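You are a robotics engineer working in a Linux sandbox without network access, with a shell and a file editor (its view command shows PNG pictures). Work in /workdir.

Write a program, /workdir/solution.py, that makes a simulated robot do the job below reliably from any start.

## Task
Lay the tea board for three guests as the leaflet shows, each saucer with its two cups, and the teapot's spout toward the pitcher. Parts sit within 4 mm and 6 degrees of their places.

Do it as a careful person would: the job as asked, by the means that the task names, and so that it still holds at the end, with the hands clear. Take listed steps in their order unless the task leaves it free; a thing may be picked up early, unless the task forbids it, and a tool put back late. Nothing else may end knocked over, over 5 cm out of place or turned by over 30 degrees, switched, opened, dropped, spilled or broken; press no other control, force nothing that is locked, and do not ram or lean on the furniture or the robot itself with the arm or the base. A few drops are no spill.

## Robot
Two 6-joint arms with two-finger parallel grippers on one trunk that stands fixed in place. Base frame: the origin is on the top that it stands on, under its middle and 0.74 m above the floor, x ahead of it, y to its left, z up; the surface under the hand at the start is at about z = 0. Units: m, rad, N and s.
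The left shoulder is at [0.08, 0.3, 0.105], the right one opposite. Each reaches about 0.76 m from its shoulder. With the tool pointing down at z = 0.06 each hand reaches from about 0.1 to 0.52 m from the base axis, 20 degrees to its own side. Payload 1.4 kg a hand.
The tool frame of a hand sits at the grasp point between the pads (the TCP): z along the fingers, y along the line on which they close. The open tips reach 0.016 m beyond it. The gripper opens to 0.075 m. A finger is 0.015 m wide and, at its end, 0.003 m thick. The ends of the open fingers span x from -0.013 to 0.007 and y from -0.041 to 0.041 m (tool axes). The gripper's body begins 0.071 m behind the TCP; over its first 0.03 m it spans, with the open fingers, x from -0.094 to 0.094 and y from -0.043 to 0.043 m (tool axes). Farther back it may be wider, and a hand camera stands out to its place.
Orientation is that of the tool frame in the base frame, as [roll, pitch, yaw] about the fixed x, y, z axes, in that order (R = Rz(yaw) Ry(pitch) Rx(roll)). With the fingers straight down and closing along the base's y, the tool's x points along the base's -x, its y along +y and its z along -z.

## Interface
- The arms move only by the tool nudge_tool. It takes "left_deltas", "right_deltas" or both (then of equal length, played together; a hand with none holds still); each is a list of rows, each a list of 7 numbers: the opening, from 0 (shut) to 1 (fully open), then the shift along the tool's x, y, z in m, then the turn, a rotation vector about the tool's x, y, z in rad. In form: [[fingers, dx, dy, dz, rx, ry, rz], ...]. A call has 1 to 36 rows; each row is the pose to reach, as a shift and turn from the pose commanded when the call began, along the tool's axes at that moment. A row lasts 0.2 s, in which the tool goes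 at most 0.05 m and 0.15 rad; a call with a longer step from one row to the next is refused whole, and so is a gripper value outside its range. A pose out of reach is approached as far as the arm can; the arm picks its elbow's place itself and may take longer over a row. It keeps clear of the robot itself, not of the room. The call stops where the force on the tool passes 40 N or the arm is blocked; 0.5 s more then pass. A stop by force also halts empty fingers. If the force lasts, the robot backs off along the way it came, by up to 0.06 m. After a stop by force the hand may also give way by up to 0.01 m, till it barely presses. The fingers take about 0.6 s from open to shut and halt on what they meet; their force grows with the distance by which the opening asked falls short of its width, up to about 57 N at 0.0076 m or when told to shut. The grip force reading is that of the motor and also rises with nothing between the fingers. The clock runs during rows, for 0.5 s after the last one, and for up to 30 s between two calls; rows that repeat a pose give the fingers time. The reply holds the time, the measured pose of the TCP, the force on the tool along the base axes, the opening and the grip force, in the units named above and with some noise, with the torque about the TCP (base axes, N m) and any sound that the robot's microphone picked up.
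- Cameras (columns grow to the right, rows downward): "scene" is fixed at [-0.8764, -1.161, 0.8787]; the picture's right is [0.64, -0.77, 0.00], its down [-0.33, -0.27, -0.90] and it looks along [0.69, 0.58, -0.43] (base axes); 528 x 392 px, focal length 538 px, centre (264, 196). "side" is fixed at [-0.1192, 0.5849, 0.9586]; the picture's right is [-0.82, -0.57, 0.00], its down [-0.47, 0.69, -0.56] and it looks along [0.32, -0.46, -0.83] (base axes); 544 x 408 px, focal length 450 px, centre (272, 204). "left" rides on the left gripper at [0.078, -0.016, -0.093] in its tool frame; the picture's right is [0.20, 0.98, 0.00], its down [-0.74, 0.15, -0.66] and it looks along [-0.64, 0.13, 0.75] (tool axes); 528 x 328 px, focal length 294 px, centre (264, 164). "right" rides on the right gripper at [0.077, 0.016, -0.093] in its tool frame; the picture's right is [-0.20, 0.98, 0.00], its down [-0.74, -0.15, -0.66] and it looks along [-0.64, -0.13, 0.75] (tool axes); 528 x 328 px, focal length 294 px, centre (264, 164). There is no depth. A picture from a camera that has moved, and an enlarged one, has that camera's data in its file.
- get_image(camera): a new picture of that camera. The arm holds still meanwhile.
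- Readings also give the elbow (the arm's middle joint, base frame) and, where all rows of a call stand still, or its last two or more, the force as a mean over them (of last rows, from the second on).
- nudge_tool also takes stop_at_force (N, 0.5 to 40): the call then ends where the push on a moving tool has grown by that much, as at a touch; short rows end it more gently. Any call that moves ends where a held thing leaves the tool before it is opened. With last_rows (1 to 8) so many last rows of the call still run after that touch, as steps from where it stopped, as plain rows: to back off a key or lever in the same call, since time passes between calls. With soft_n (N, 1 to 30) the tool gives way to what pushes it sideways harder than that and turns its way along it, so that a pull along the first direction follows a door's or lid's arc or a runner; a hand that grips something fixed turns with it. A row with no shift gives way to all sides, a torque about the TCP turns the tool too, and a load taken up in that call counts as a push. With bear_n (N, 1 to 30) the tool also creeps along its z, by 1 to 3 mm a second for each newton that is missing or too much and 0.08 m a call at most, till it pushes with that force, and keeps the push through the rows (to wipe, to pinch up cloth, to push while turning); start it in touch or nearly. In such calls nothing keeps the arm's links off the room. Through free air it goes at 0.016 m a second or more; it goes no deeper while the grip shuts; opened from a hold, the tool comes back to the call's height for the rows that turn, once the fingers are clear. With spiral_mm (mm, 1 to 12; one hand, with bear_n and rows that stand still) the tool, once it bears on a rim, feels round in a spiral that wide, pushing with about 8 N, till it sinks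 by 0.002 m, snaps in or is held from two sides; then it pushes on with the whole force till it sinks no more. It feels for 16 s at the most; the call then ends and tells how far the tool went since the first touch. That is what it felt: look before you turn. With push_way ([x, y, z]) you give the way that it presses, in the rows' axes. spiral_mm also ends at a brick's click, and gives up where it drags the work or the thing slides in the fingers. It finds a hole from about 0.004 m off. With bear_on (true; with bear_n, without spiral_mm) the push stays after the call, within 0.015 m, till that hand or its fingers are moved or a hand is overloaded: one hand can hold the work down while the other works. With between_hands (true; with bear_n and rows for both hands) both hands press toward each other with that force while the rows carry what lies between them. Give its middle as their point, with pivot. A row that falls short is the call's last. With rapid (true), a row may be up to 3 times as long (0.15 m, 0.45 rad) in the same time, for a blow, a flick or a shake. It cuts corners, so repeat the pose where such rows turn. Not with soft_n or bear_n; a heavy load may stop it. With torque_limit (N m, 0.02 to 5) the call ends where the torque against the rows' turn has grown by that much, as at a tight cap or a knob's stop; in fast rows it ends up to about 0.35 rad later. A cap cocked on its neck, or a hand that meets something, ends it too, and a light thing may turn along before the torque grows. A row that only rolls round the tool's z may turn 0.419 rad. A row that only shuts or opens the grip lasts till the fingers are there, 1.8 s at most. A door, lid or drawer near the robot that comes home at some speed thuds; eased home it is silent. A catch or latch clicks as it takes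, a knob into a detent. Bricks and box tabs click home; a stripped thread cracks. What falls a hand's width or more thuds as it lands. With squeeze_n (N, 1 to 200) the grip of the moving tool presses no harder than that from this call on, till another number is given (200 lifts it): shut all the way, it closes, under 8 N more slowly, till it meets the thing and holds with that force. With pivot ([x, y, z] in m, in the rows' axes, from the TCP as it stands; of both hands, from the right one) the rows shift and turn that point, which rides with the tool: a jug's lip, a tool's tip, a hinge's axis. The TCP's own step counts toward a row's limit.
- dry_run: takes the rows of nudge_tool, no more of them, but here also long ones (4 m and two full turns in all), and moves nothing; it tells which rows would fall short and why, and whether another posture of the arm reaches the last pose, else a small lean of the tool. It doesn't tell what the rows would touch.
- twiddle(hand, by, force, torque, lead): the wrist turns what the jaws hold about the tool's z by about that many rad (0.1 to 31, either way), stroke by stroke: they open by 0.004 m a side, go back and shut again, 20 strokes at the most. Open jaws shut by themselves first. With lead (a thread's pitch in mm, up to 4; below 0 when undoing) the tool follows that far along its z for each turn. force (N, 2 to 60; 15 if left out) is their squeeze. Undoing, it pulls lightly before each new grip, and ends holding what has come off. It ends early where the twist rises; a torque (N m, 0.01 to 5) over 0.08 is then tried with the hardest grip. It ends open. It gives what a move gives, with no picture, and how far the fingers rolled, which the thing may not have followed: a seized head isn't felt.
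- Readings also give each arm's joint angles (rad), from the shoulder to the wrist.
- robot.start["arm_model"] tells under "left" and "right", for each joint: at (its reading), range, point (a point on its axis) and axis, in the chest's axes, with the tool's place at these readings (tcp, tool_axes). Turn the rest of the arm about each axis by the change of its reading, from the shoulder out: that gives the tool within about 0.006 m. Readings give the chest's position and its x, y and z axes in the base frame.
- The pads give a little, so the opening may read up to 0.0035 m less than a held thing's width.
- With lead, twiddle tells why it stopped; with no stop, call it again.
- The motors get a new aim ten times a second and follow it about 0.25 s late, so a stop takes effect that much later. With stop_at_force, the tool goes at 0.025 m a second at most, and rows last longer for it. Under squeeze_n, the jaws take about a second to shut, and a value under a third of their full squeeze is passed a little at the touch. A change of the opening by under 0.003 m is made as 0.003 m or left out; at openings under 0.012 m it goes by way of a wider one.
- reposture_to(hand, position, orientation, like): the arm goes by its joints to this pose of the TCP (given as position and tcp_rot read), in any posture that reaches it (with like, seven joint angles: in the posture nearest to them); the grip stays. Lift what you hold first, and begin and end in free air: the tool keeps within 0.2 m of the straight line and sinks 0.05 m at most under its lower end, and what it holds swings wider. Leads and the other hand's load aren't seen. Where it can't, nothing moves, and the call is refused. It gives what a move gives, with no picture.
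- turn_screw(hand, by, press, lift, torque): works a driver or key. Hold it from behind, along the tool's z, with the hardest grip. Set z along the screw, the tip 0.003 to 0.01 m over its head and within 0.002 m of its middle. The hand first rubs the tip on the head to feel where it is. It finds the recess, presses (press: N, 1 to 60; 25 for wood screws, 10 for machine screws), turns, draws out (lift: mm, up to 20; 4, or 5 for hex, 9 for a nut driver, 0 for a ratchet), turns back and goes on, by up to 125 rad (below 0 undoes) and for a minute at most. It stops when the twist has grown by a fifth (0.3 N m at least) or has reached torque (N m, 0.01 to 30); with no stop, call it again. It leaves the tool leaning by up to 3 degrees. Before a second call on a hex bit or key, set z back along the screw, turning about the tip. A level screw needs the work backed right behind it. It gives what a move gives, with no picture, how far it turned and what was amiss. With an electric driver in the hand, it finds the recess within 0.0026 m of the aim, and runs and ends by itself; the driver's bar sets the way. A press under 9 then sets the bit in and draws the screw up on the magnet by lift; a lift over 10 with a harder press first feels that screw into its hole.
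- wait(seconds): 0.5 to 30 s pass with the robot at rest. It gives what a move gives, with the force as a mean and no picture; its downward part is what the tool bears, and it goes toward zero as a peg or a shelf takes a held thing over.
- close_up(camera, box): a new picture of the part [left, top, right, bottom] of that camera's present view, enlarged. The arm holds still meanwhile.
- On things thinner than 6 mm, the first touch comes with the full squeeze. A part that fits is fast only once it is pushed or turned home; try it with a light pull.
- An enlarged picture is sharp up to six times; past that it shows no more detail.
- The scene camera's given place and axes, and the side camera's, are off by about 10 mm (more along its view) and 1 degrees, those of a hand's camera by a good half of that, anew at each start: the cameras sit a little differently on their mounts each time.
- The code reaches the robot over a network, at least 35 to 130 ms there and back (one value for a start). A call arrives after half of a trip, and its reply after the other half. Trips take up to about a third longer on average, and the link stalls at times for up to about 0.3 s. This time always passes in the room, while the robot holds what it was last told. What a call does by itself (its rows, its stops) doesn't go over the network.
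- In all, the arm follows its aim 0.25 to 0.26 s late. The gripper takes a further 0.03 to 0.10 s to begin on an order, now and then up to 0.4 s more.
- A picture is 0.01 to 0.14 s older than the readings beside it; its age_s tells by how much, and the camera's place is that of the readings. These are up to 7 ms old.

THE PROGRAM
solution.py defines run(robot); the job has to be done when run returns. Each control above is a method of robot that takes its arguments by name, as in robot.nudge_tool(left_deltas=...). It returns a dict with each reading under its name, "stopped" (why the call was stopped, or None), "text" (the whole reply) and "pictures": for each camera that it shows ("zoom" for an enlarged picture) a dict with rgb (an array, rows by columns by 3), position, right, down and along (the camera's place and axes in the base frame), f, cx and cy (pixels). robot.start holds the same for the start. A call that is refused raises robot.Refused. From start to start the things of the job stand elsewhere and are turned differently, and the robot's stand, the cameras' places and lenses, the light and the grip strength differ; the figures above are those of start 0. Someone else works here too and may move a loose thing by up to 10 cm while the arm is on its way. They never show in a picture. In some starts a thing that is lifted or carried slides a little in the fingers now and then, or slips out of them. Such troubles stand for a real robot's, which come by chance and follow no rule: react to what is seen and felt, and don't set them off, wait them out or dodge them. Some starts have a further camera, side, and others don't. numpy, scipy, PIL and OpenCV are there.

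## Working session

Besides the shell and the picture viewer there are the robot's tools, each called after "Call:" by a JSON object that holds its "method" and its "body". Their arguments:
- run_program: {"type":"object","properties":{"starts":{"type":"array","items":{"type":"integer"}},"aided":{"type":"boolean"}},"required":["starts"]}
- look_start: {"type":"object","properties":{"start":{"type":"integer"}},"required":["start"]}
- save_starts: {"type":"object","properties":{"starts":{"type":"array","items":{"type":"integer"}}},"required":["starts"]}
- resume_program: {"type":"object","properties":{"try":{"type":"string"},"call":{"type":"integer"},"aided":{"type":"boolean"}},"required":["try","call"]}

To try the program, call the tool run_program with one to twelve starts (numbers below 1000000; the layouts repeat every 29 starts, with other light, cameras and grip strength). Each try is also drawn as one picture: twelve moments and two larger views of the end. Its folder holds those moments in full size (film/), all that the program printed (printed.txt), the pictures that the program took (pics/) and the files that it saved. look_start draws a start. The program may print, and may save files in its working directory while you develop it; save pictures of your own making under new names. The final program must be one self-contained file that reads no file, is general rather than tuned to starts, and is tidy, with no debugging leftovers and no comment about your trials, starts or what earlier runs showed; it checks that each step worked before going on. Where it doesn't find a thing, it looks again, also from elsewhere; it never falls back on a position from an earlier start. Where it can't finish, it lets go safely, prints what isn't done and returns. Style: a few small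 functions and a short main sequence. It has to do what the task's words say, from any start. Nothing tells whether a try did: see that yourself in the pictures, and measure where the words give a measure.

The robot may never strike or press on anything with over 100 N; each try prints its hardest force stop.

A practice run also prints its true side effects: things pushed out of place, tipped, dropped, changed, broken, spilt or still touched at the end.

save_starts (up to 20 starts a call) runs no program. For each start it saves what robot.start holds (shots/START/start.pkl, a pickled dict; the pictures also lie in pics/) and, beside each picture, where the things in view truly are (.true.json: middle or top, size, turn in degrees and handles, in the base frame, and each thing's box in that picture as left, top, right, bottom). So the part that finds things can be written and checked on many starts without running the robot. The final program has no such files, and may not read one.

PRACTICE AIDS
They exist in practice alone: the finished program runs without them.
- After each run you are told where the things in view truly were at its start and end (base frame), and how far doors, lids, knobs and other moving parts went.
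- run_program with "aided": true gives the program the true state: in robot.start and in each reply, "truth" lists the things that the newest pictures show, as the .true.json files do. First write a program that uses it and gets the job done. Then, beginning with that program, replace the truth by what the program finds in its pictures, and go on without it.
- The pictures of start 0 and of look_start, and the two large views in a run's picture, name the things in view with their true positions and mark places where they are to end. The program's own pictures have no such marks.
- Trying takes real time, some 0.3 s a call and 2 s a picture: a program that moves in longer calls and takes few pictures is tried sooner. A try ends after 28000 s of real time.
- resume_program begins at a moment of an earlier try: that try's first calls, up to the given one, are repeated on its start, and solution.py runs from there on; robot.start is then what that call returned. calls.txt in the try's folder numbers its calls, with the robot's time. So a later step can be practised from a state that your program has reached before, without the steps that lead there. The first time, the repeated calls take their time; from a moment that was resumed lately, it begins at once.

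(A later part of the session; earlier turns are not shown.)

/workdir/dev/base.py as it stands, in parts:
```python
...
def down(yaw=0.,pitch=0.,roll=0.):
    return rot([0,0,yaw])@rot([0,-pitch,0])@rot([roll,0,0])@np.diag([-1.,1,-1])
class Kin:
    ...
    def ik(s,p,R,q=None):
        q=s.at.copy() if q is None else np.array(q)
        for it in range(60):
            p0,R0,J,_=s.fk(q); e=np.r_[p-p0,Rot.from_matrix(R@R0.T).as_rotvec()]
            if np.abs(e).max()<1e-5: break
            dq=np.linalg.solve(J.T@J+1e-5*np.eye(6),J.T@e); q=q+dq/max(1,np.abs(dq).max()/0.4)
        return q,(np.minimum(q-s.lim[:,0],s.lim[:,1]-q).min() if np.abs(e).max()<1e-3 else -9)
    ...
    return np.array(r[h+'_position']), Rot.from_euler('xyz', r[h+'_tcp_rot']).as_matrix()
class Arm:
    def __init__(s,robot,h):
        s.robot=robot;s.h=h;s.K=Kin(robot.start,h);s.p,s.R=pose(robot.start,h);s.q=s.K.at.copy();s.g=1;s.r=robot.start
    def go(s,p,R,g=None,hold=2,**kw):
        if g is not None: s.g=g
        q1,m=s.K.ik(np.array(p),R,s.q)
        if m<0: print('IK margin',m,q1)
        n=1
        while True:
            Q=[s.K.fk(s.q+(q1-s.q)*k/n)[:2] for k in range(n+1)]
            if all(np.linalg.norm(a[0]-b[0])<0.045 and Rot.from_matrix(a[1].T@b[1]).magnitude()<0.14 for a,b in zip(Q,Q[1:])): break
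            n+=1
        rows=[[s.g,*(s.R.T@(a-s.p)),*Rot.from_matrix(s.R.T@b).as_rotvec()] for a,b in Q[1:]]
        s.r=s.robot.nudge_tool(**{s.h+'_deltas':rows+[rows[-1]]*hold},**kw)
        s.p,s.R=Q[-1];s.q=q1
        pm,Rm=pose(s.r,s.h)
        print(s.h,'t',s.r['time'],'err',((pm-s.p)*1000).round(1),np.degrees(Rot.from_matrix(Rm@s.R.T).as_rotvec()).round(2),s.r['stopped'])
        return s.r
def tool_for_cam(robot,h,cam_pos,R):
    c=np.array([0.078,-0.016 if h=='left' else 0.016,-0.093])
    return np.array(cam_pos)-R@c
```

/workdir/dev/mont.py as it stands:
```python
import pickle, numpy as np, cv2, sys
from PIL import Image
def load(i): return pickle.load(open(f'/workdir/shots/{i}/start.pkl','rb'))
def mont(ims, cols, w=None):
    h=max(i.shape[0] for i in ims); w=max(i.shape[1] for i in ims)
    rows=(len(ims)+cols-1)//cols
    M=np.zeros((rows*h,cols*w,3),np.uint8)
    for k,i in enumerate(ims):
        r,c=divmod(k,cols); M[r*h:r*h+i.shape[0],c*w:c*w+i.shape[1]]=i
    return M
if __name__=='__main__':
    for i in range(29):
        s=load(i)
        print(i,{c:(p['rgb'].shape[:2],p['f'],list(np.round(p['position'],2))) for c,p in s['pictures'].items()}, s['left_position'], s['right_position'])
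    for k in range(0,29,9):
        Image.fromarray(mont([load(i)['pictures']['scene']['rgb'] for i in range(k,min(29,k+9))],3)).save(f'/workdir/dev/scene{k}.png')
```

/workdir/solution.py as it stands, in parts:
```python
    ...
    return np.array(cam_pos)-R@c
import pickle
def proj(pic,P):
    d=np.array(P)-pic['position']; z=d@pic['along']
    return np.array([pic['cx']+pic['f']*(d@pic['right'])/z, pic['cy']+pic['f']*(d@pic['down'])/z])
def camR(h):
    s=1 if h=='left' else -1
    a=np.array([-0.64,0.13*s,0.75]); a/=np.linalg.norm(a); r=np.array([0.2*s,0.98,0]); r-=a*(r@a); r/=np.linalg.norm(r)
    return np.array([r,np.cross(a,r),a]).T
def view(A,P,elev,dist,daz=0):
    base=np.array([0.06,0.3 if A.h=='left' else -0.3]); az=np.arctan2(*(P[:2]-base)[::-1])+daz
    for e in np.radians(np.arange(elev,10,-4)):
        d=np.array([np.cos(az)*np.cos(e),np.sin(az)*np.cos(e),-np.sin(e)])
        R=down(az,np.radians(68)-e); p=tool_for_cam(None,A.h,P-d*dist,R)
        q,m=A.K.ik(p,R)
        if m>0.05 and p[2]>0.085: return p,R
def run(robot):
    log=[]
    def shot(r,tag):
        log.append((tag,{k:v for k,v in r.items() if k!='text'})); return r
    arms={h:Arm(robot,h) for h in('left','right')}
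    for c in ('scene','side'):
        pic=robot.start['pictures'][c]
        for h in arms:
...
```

View /workdir/dev/a.png

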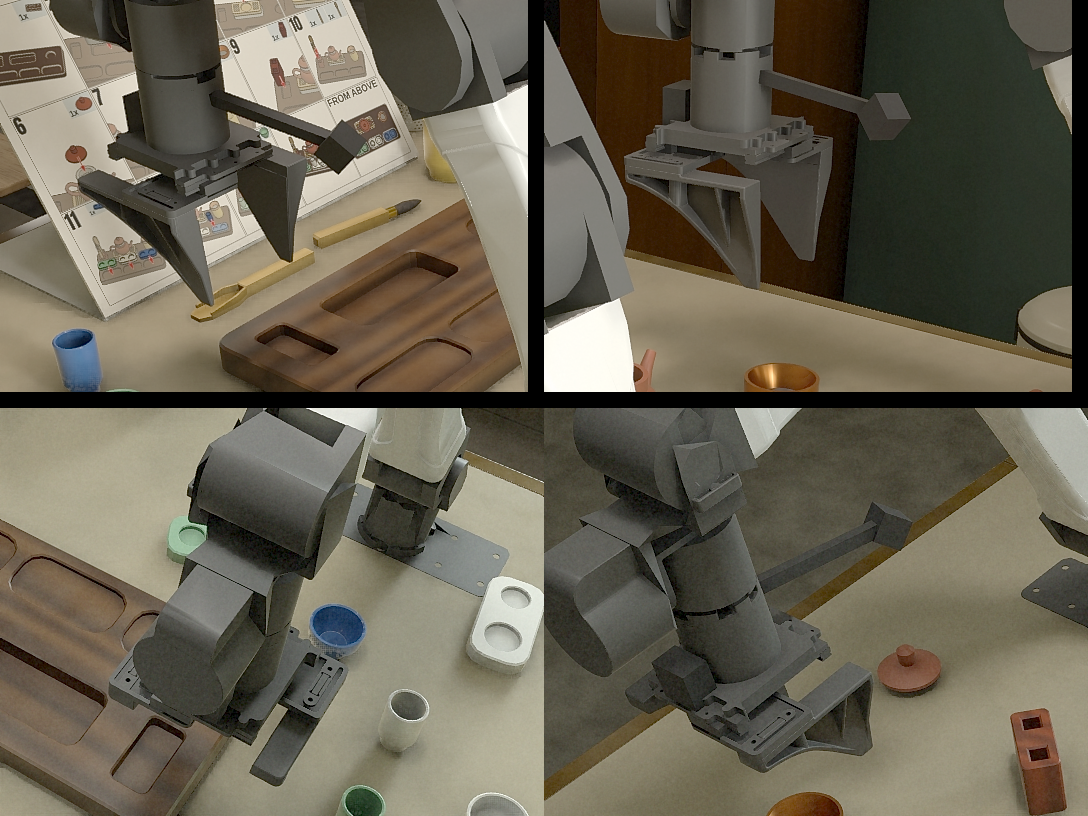

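```bash
cd /workdir; python3 - <<'E'
s=open('dev/base.py').read()
s=s.replace("""        print(s.h,'t',s.r['time']""","""        bad=[l for l in s.r['text'].split('\\n') if 'reach' in l or 'short' in l or 'stop' in l]
        if bad:
            print(bad); s.p,s.R=pm,Rm; s.q=np.array(s.r[s.h+'_joint angles'])[[0,1,3,4,5,6]]
        if s.verbose: print(s.h,'t',s.r['time']""").replace("class Arm:\n","class Arm:\n    verbose=False\n")
s+='''
import pickle
def proj(pic,P):
    d=np.array(P)-pic['position']; z=d@pic['along']
    return np.array([pic['cx']+pic['f']*(d@pic['right'])/z, pic['cy']+pic['f']*(d@pic['down'])/z])
def view(A,P,elev,dist,daz=0):
    base=np.array([0.06,0.3 if A.h=='left' else -0.3]); az=np.arctan2(*(P[:2]-base)[::-1])+daz
    for e in np.radians(np.arange(elev,10,-4)):
        d=np.array([np.cos(az)*np.cos(e),np.sin(az)*np.cos(e),-np.sin(e)])
        R=down(az,np.radians(68)-e); p=tool_for_cam(None,A.h,P-d*dist,R)
        q,m=A.K.ik(p,R)
        if m>0.05 and p[2]>0.085 and np.linalg.norm(p[:2]-base)>0.15: return p,R
LOG=[]
def shot(r,tag,arms=None):
    d={k:v for k,v in r.items() if k!='text'}
    if arms: d['read']={h:{k:v for k,v in A.r.items() if k not in('text','pictures','truth','arm_model')} for h,A in arms.items()}
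    LOG.append((tag,d)); return r
def zoom(robot,h,pic,P,rad):
    u=proj(pic,P); s=pic['f']*rad/((P-pic['position'])@pic['along']); H,W=pic['rgb'].shape[:2]
    b=[max(0,u[0]-s*W/H),max(0,u[1]-s),min(W,u[0]+s*W/H),min(H,u[1]+s)]
    return robot.close_up(camera=h,box=[int(x) for x in b])
'''
open('dev/base.py','w').write(s)
E
cp dev/base.py solution.py; cat >> solution.py <<'E'
def run(robot):
    arms={h:Arm(robot,h) for h in('left','right')}
    L,Rr=arms['left'],arms['right']
    for t in robot.start['truth']:
        if 'white' in t['name']: continue
        P=np.array(t['centre']); h='left' if P[1]>0 else 'right'; A=arms[h]
        for elev,dist in((72,0.2),(32,0.24)):
            v=view(A,P,elev,dist)
            if v is None: continue
            A.go(*v)
            r=shot(robot.get_image(camera=h),t['name']+' full',arms)
            shot(zoom(robot,h,r['pictures'][h],P,max(t['size'])*0.35+0.03),t['name'],arms)
    pickle.dump(LOG,open('log.pkl','wb'))
    Rr.go([0.4,-0.3,0.2],down(0,0.4))
    L.go([0.35,0.2,0.2],down(0,0.4))
    R=down(1.2,0.95); Rr.go(tool_for_cam(robot,'right',[0.26,-0.2,0.24],R),R)
    for yaw,g in ((1.2,1),(1.2,0.3),(1.2-np.pi/2,1),(1.2-np.pi/2,0.3)):
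        L.go([0.36,0.1,0.09],down(yaw-np.pi if yaw>1 else yaw,0),g=g,hold=4)
        r=shot(robot.get_image(camera='right'),'gfull',arms)
        shot(zoom(robot,'right',r['pictures']['right'],np.array([0.36,0.1,0.14]),0.1),'grip',arms)
    pickle.dump(LOG,open('log.pkl','wb'))
E
```

```text
(no output)
```

Call:
{"method": "run_program", "body": {"starts": [0], "aided": true}}

```text
start 0: the program ran to its end; ended at 72 s after 84 calls; force stops 0; side effects: none; picture: runs/008_start0/film.png
truly, at the start (base frame, m): drip pan middle [0.109, -0.139, 0.015], turned -58.0 degrees; bamboo grate middle [0.347, -0.286, 0.009], turned -87.0 degrees; clay teapot middle [0.453, -0.303, 0.031], turned -87.0 degrees; teapot infuser middle [0.221, -0.316, 0.024], turned -46.0 degrees; clay lid middle [0.455, -0.476, 0.016], turned 39.0 degrees; sharing pitcher middle [0.631, -0.267, 0.033], turned 41.0 degrees; copper strainer middle [0.569, -0.358, 0.01], turned -78.0 degrees; tool block middle [0.226, -0.484, 0.025], turned -129.0 degrees; bamboo scoop middle [0.541, 0.027, 0.006], turned -14.0 degrees; pot brush middle [0.541, -0.134, 0.006], turned -160.0 degrees; green oblong saucer middle [0.193, 0.207, 0.008], turned -120.0 degrees; green tasting cup middle [0.611, 0.285, 0.015], turned 112.0 degrees; green aroma cup middle [0.387, 0.404, 0.025], turned -120.0 degrees; white oblong saucer middle [0.518, 0.293, 0.008], turned 106.0 degrees; white tasting cup middle [0.369, 0.326, 0.015], turned 76.0 degrees; white aroma cup middle [0.624, 0.404, 0.025], turned 13.0 degrees
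truly, at the end (base frame, m): drip pan middle [0.109, -0.139, 0.015], turned -58.0 degrees; bamboo grate middle [0.347, -0.286, 0.009], turned -87.0 degrees; clay teapot middle [0.453, -0.303, 0.031], turned -87.0 degrees; teapot infuser middle [0.221, -0.316, 0.024], turned -46.0 degrees; clay lid middle [0.455, -0.476, 0.016], turned 39.0 degrees; sharing pitcher middle [0.631, -0.267, 0.033], turned 41.0 degrees; copper strainer middle [0.569, -0.358, 0.01], turned -78.0 degrees; tool block middle [0.226, -0.484, 0.025], turned -129.0 degrees; bamboo scoop middle [0.541, 0.027, 0.006], turned -14.0 degrees; pot brush middle [0.541, -0.134, 0.006], turned -160.0 degrees; green oblong saucer middle [0.193, 0.207, 0.008], turned -120.0 degrees; green tasting cup middle [0.611, 0.285, 0.015], turned 112.0 degrees; green aroma cup middle [0.387, 0.404, 0.025], turned -120.0 degrees; white oblong saucer middle [0.518, 0.293, 0.008], turned 106.0 degrees; white tasting cup middle [0.369, 0.326, 0.015], turned 76.0 degrees; white aroma cup middle [0.624, 0.404, 0.025], turned 13.0 degrees
["right hand out of reach, approached as far as the arm can: row 5 (row 5: the arm would meet the robot's body; short by 0.008 m and 0.07 rad)"]
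```

```bash
cd /workdir; python3 -c "
import sys,glob; sys.path.insert(0,'dev')
from mont import *
log=pickle.load(open(glob.glob('runs/008*/log.pkl')[0],'rb'))
g=[r['pictures']['zoom']['rgb'][::-1,::-1] for t,r in log if t=='grip']
Image.fromarray((255*(mont(g,2)/255)**0.6).astype('u1')).save('dev/a.png')
z=[(t,r['pictures']['zoom']['rgb'][::-1,::-1]) for t,r in log if t!='grip' and 'zoom' in r['pictures']]
print([(k,t) for k,(t,r) in enumerate(log) if 'zoom' in r['pictures']])
G=lambda i:(255*(i/255)**0.75).astype('u1')
Image.fromarray(G(mont([i for t,i in z[:12]],3))).save('dev/b.png')
Image.fromarray(G(mont([i for t,i in z[12:]],3))).save('dev/c.png')
"
```

```text
[(1, 'drip pan'), (3, 'bamboo grate'), (5, 'bamboo grate'), (7, 'clay teapot'), (9, 'clay teapot'), (11, 'teapot infuser'), (13, 'clay lid'), (15, 'clay lid'), (17, 'sharing pitcher'), (19, 'sharing pitcher'), (21, 'copper strainer'), (23, 'copper strainer'), (25, 'tool block'), (27, 'tool block'), (29, 'bamboo scoop'), (31, 'bamboo scoop'), (33, 'pot brush'), (35, 'pot brush'), (37, 'green oblong saucer'), (39, 'green tasting cup'), (41, 'green tasting cup'), (43, 'green aroma cup'), (45, 'green aroma cup'), (47, 'grip'), (49, 'grip'), (51, 'grip'), (53, 'grip')]
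```

View /workdir/dev/b.png

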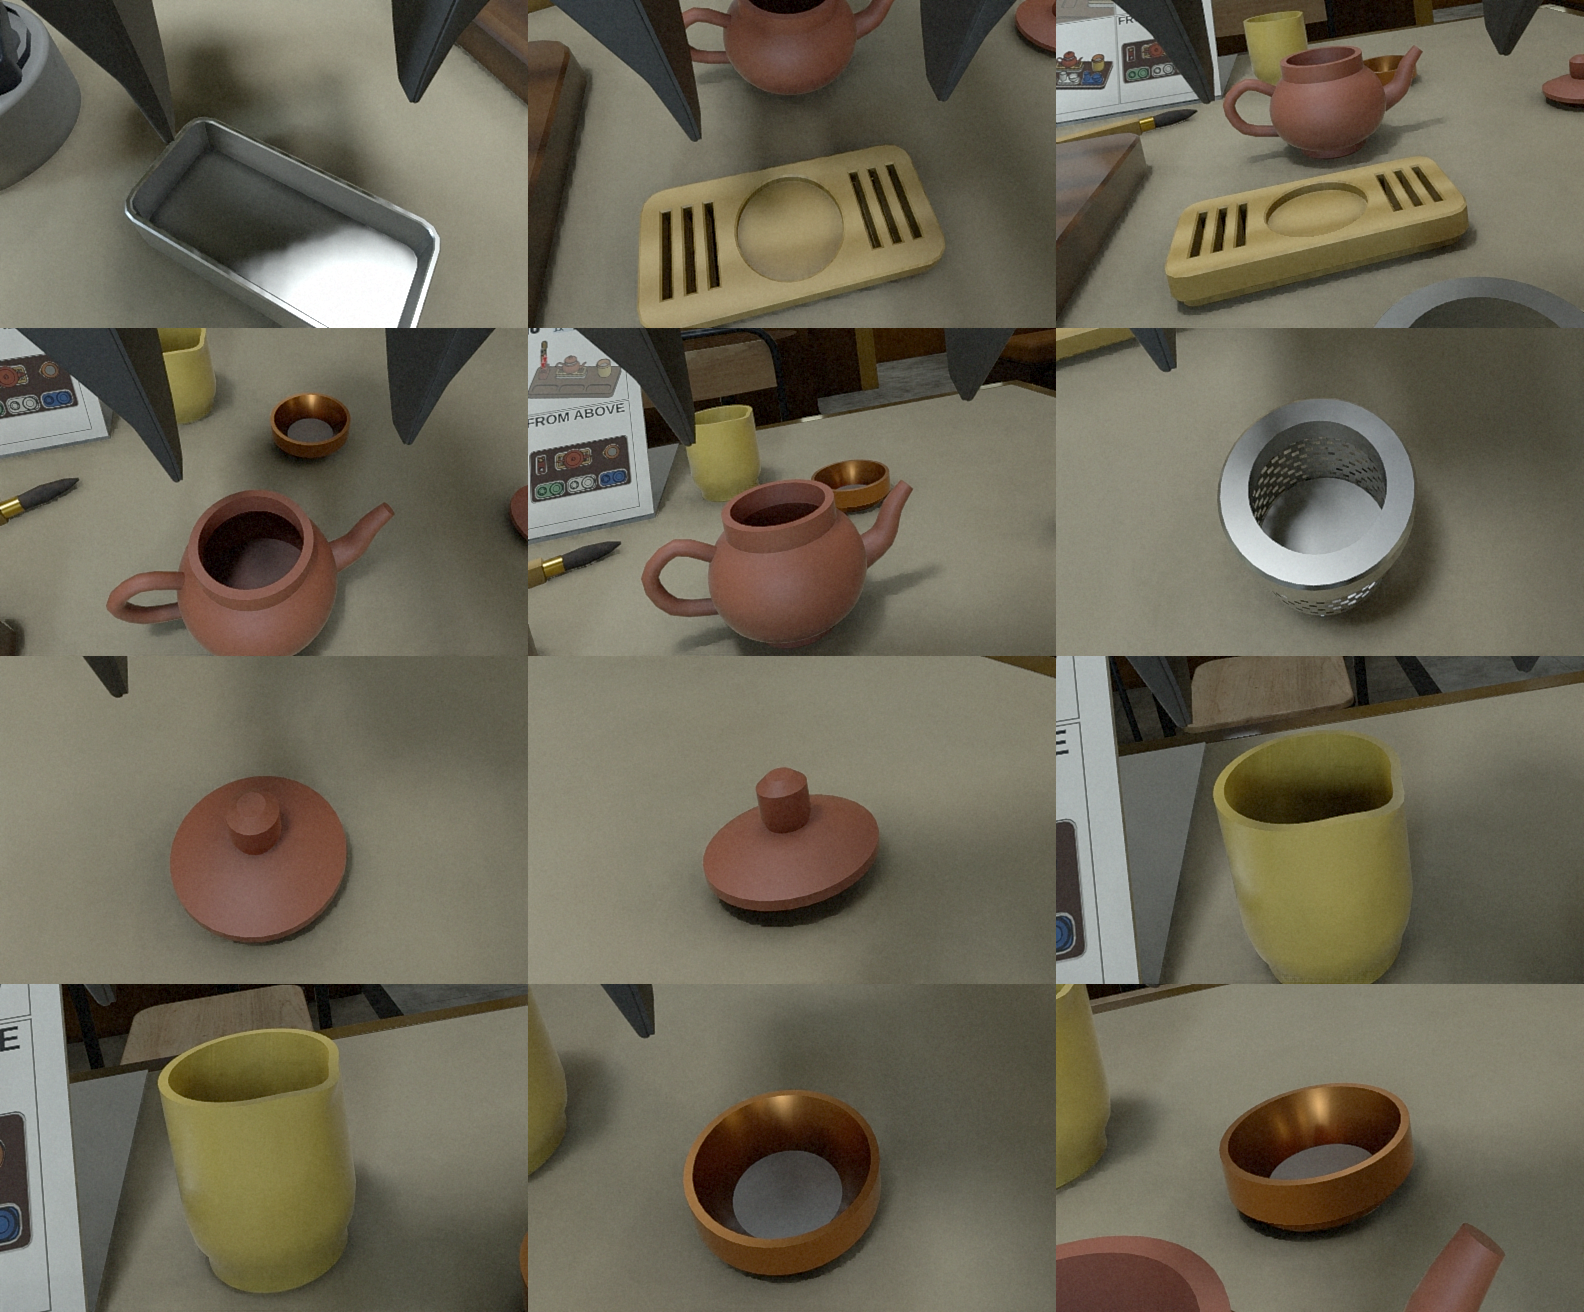

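View /workdir/dev/c.png

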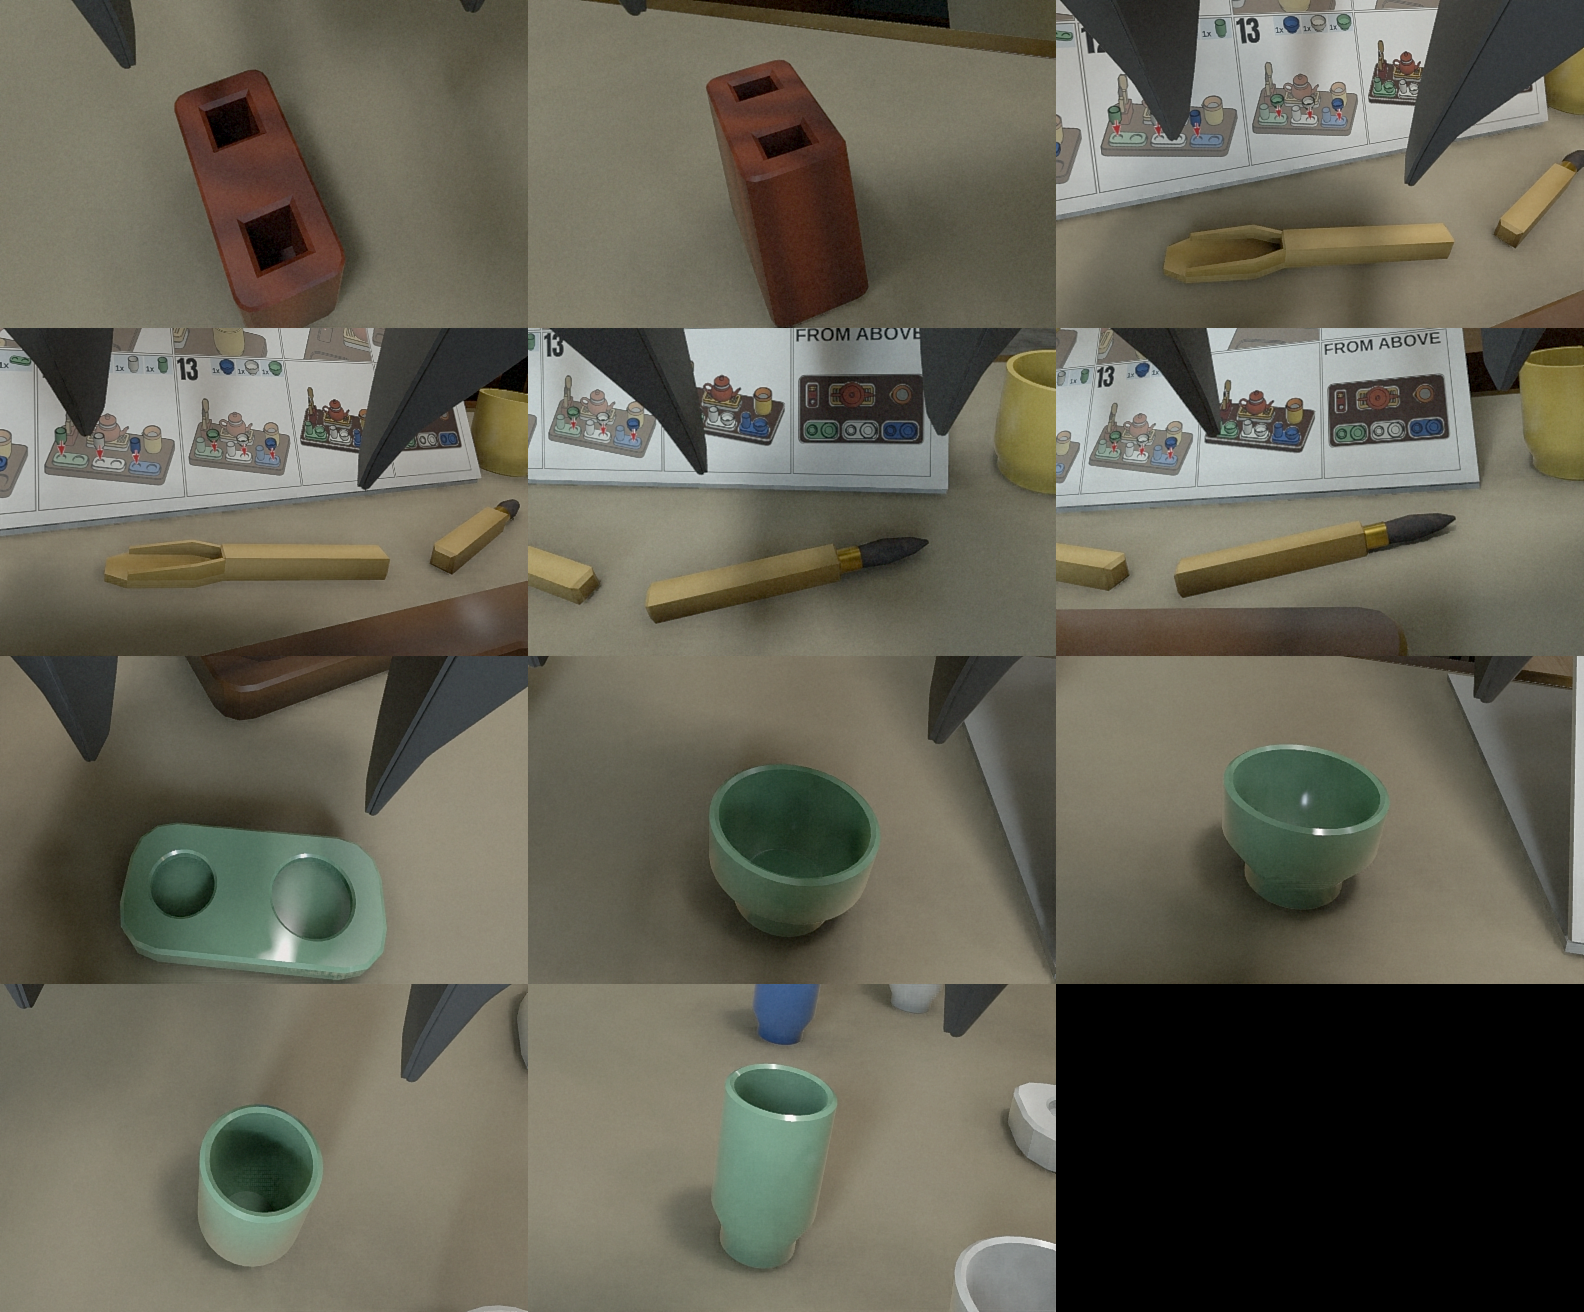

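View /workdir/dev/a.png

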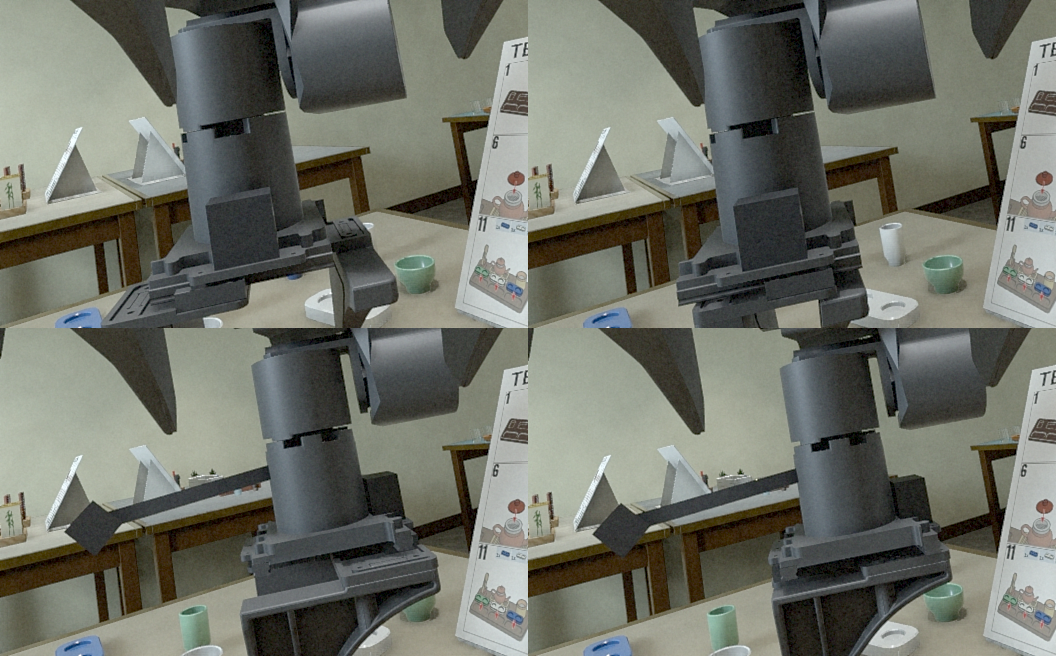

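```bash
cd /workdir; cp dev/base.py solution.py; cat >> solution.py <<'E'
def run(robot):
    arms={h:Arm(robot,h) for h in('left','right')}
    L,Rr=arms['left'],arms['right']
    T={t['name']:np.array(t['centre']) for t in robot.start['truth']}
    B=(T['bamboo scoop']+T['pot brush'])/2-[0.145,0,0]
    rng=np.random.default_rng(int(abs(B[1])*1000))
    if abs(B[1]+0.0535)<0.003:
        R=down(1.2,0.62); Rr.go(tool_for_cam(robot,'right',[0.24,-0.2,0.25],R),R)
        for yaw,g in ((1.2,1),(1.2-np.pi/2,1),(1.2-np.pi/2,0.),(1.2-np.pi,0.),(1.2-np.pi,1),(1.2-np.pi*.75,1)):
            L.go([0.36,0.1,0.13],down(yaw,0),g=g,hold=4)
            r=shot(robot.get_image(camera='right'),'gfull',arms)
            shot(zoom(robot,'right',r['pictures']['right'],np.array([0.36,0.1,0.17]),0.085),'grip',arms)
        for g in (0.75,0.5,0.25,0,1):
            L.go([0.38,0.25,0.13],down(0,0),g=g,hold=4)
            Rr.go([0.38,-0.25,0.13],down(0,0),g=g,hold=4)
            shot(robot.get_image(camera='right'),'fing',arms);shot(robot.get_image(camera='left'),'fing',arms)
    for h,A in arms.items():
        sg=1 if h=='left' else -1
        O=arms['left' if sg<0 else 'right']; O.go([0.3,-sg*0.42,0.18],down(-sg*0.3,0.3))
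        n=0
        while n<26:
            R=down(rng.uniform(-1.4,1.4)-sg*0.6,rng.uniform(-0.3,0.6),rng.uniform(-0.4,0.4))
            p=np.array([rng.uniform(0.2,0.48),B[1]+rng.uniform(-0.2,0.2)+sg*0.05,rng.uniform(0.1,0.22)])
            q,m=A.K.ik(p,R,A.q)
            c=p+R@[0.078,0,-0.093]; d=R@[-0.42,0,0.9]; hit=c-d*c[2]/d[2]
            if m<0.05 or np.linalg.norm(hit[:2]-B[:2])>0.1 or np.linalg.norm(p[:2]-[0.06,0.3*sg])<0.2 or (p+R@[-0.1,0,-0.1])[0]>0.55: continue
            A.go(p,R); n+=1
            r=shot(robot.get_image(camera=h),'board',arms)
            if n%6==0:
                pic=r['pictures'][h]
                shot(robot.close_up(camera=h,box=[132,0,396,164]),'boardzoom',arms)
    pickle.dump(LOG,open('log.pkl','wb'))
E
```

```text
(no output)
```

Call:
{"method": "run_program", "body": {"starts": [0,13], "aided": true}}

```text
start 0: the program ran to its end; ended at 190 s after 153 calls; force stops 0; side effects: none; picture: runs/009_start0/film.png
truly, at the start (base frame, m): drip pan middle [0.109, -0.139, 0.015], turned -58.0 degrees; bamboo grate middle [0.347, -0.286, 0.009], turned -87.0 degrees; clay teapot middle [0.453, -0.303, 0.031], turned -87.0 degrees; teapot infuser middle [0.221, -0.316, 0.024], turned -46.0 degrees; clay lid middle [0.455, -0.476, 0.016], turned 39.0 degrees; sharing pitcher middle [0.631, -0.267, 0.033], turned 41.0 degrees; copper strainer middle [0.569, -0.358, 0.01], turned -78.0 degrees; tool block middle [0.226, -0.484, 0.025], turned -129.0 degrees; bamboo scoop middle [0.541, 0.027, 0.006], turned -14.0 degrees; pot brush middle [0.541, -0.134, 0.006], turned -160.0 degrees; green oblong saucer middle [0.193, 0.207, 0.008], turned -120.0 degrees; green tasting cup middle [0.611, 0.285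, 0.015], turned 112.0 degrees; green aroma cup middle [0.387, 0.404, 0.025], turned -120.0 degrees; white oblong saucer middle [0.518, 0.293, 0.008], turned 106.0 degrees; white tasting cup middle [0.369, 0.326, 0.015], turned 76.0 degrees; white aroma cup middle [0.624, 0.404, 0.025], turned 13.0 degrees
truly, at the end (base frame, m): drip pan middle [0.109, -0.139, 0.015], turned -58.0 degrees; bamboo grate middle [0.347, -0.286, 0.009], turned -87.0 degrees; clay teapot middle [0.453, -0.303, 0.031], turned -87.0 degrees; teapot infuser middle [0.221, -0.316, 0.024], turned -46.0 degrees; clay lid middle [0.455, -0.476, 0.016], turned 39.0 degrees; sharing pitcher middle [0.631, -0.267, 0.033], turned 41.0 degrees; copper strainer middle [0.569, -0.358, 0.01], turned -78.0 degrees; tool block middle [0.226, -0.484, 0.025], turned -129.0 degrees; bamboo scoop middle [0.541, 0.027, 0.006], turned -14.0 degrees; pot brush middle [0.541, -0.134, 0.006], turned -160.0 degrees; green oblong saucer middle [0.193, 0.207, 0.008], turned -120.0 degrees; green tasting cup middle [0.611, 0.285, 0.015], turned 112.0 degrees; green aroma cup middle [0.387, 0.404, 0.025], turned -120.0 degrees; white oblong saucer middle [0.518, 0.293, 0.008], turned 106.0 degrees; white tasting cup middle [0.369, 0.326, 0.015], turned 76.0 degrees; white aroma cup middle [0.624, 0.404, 0.025], turned 13.0 degrees

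start 13: the program ran to its end; ended at 151 s after 114 calls; force stops 0; side effects: none; picture: runs/009_start13/film.png
truly, at the start (base frame, m): drip pan middle [0.193, -0.031, 0.015], turned -134.0 degrees; bamboo grate middle [0.325, -0.076, 0.009], turned -75.0 degrees; clay teapot middle [0.465, -0.082, 0.031], turned -88.0 degrees; teapot infuser middle [0.124, -0.174, 0.024], turned 74.0 degrees; clay lid middle [0.346, -0.269, 0.016], turned 165.0 degrees; sharing pitcher middle [0.551, -0.025, 0.033], turned -95.0 degrees; copper strainer middle [0.56, -0.208, 0.01], turned -31.0 degrees; tool block middle [0.465, -0.244, 0.025], turned 148.0 degrees; bamboo scoop middle [0.529, 0.297, 0.006], turned 23.0 degrees; pot brush middle [0.552, 0.131, 0.006], turned -169.0 degrees; green oblong saucer middle [0.361, 0.471, 0.008], turned 89.0 degrees; green tasting cup middle [0.173, 0.271, 0.015], turned -146.0 degrees; green aroma cup middle [0.579, 0.603, 0.025], turned 127.0 degrees; white oblong saucer middle [0.513, 0.459, 0.008], turned -78.0 degrees; white tasting cup middle [0.295, 0.574, 0.015], turned -99.0 degrees; white aroma cup middle [0.652, 0.477, 0.025], turned 47.0 degrees
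truly, at the end (base frame, m): drip pan middle [0.193, -0.031, 0.015], turned -134.0 degrees; bamboo grate middle [0.325, -0.076, 0.009], turned -75.0 degrees; clay teapot middle [0.465, -0.082, 0.031], turned -88.0 degrees; teapot infuser middle [0.124, -0.174, 0.024], turned 74.0 degrees; clay lid middle [0.346, -0.269, 0.016], turned 165.0 degrees; sharing pitcher middle [0.551, -0.025, 0.033], turned -95.0 degrees; copper strainer middle [0.56, -0.208, 0.01], turned -31.0 degrees; tool block middle [0.465, -0.244, 0.025], turned 148.0 degrees; bamboo scoop middle [0.529, 0.297, 0.006], turned 23.0 degrees; pot brush middle [0.552, 0.131, 0.006], turned -169.0 degrees; green oblong saucer middle [0.361, 0.471, 0.008], turned 89.0 degrees; green tasting cup middle [0.173, 0.271, 0.015], turned -146.0 degrees; green aroma cup middle [0.579, 0.603, 0.025], turned 127.0 degrees; white oblong saucer middle [0.513, 0.459, 0.008], turned -78.0 degrees; white tasting cup middle [0.295, 0.574, 0.015], turned -99.0 degrees; white aroma cup middle [0.652, 0.477, 0.025], turned 47.0 degrees
```

```bash
cd /workdir; python3 -c "
import sys,glob; sys.path.insert(0,'dev')
from mont import *
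log=pickle.load(open(glob.glob('runs/009_start0/log.pkl')[0],'rb'))
g=[r['pictures']['zoom']['rgb'][::-1,::-1] for t,r in log if t=='grip']
Image.fromarray((255*(mont(g,3)/255)**0.6).astype('u1')).save('dev/a.png')
g=[list(r['pictures'].values())[0]['rgb'] for t,r in log if t=='fing'][::2][2:]+[list(r['pictures'].values())[0]['rgb'] for t,r in log if t=='board'][:6]
Image.fromarray((255*(mont(g,3)/255)**0.75).astype('u1')).save('dev/b.png')
"
```

```text
(no output)
```

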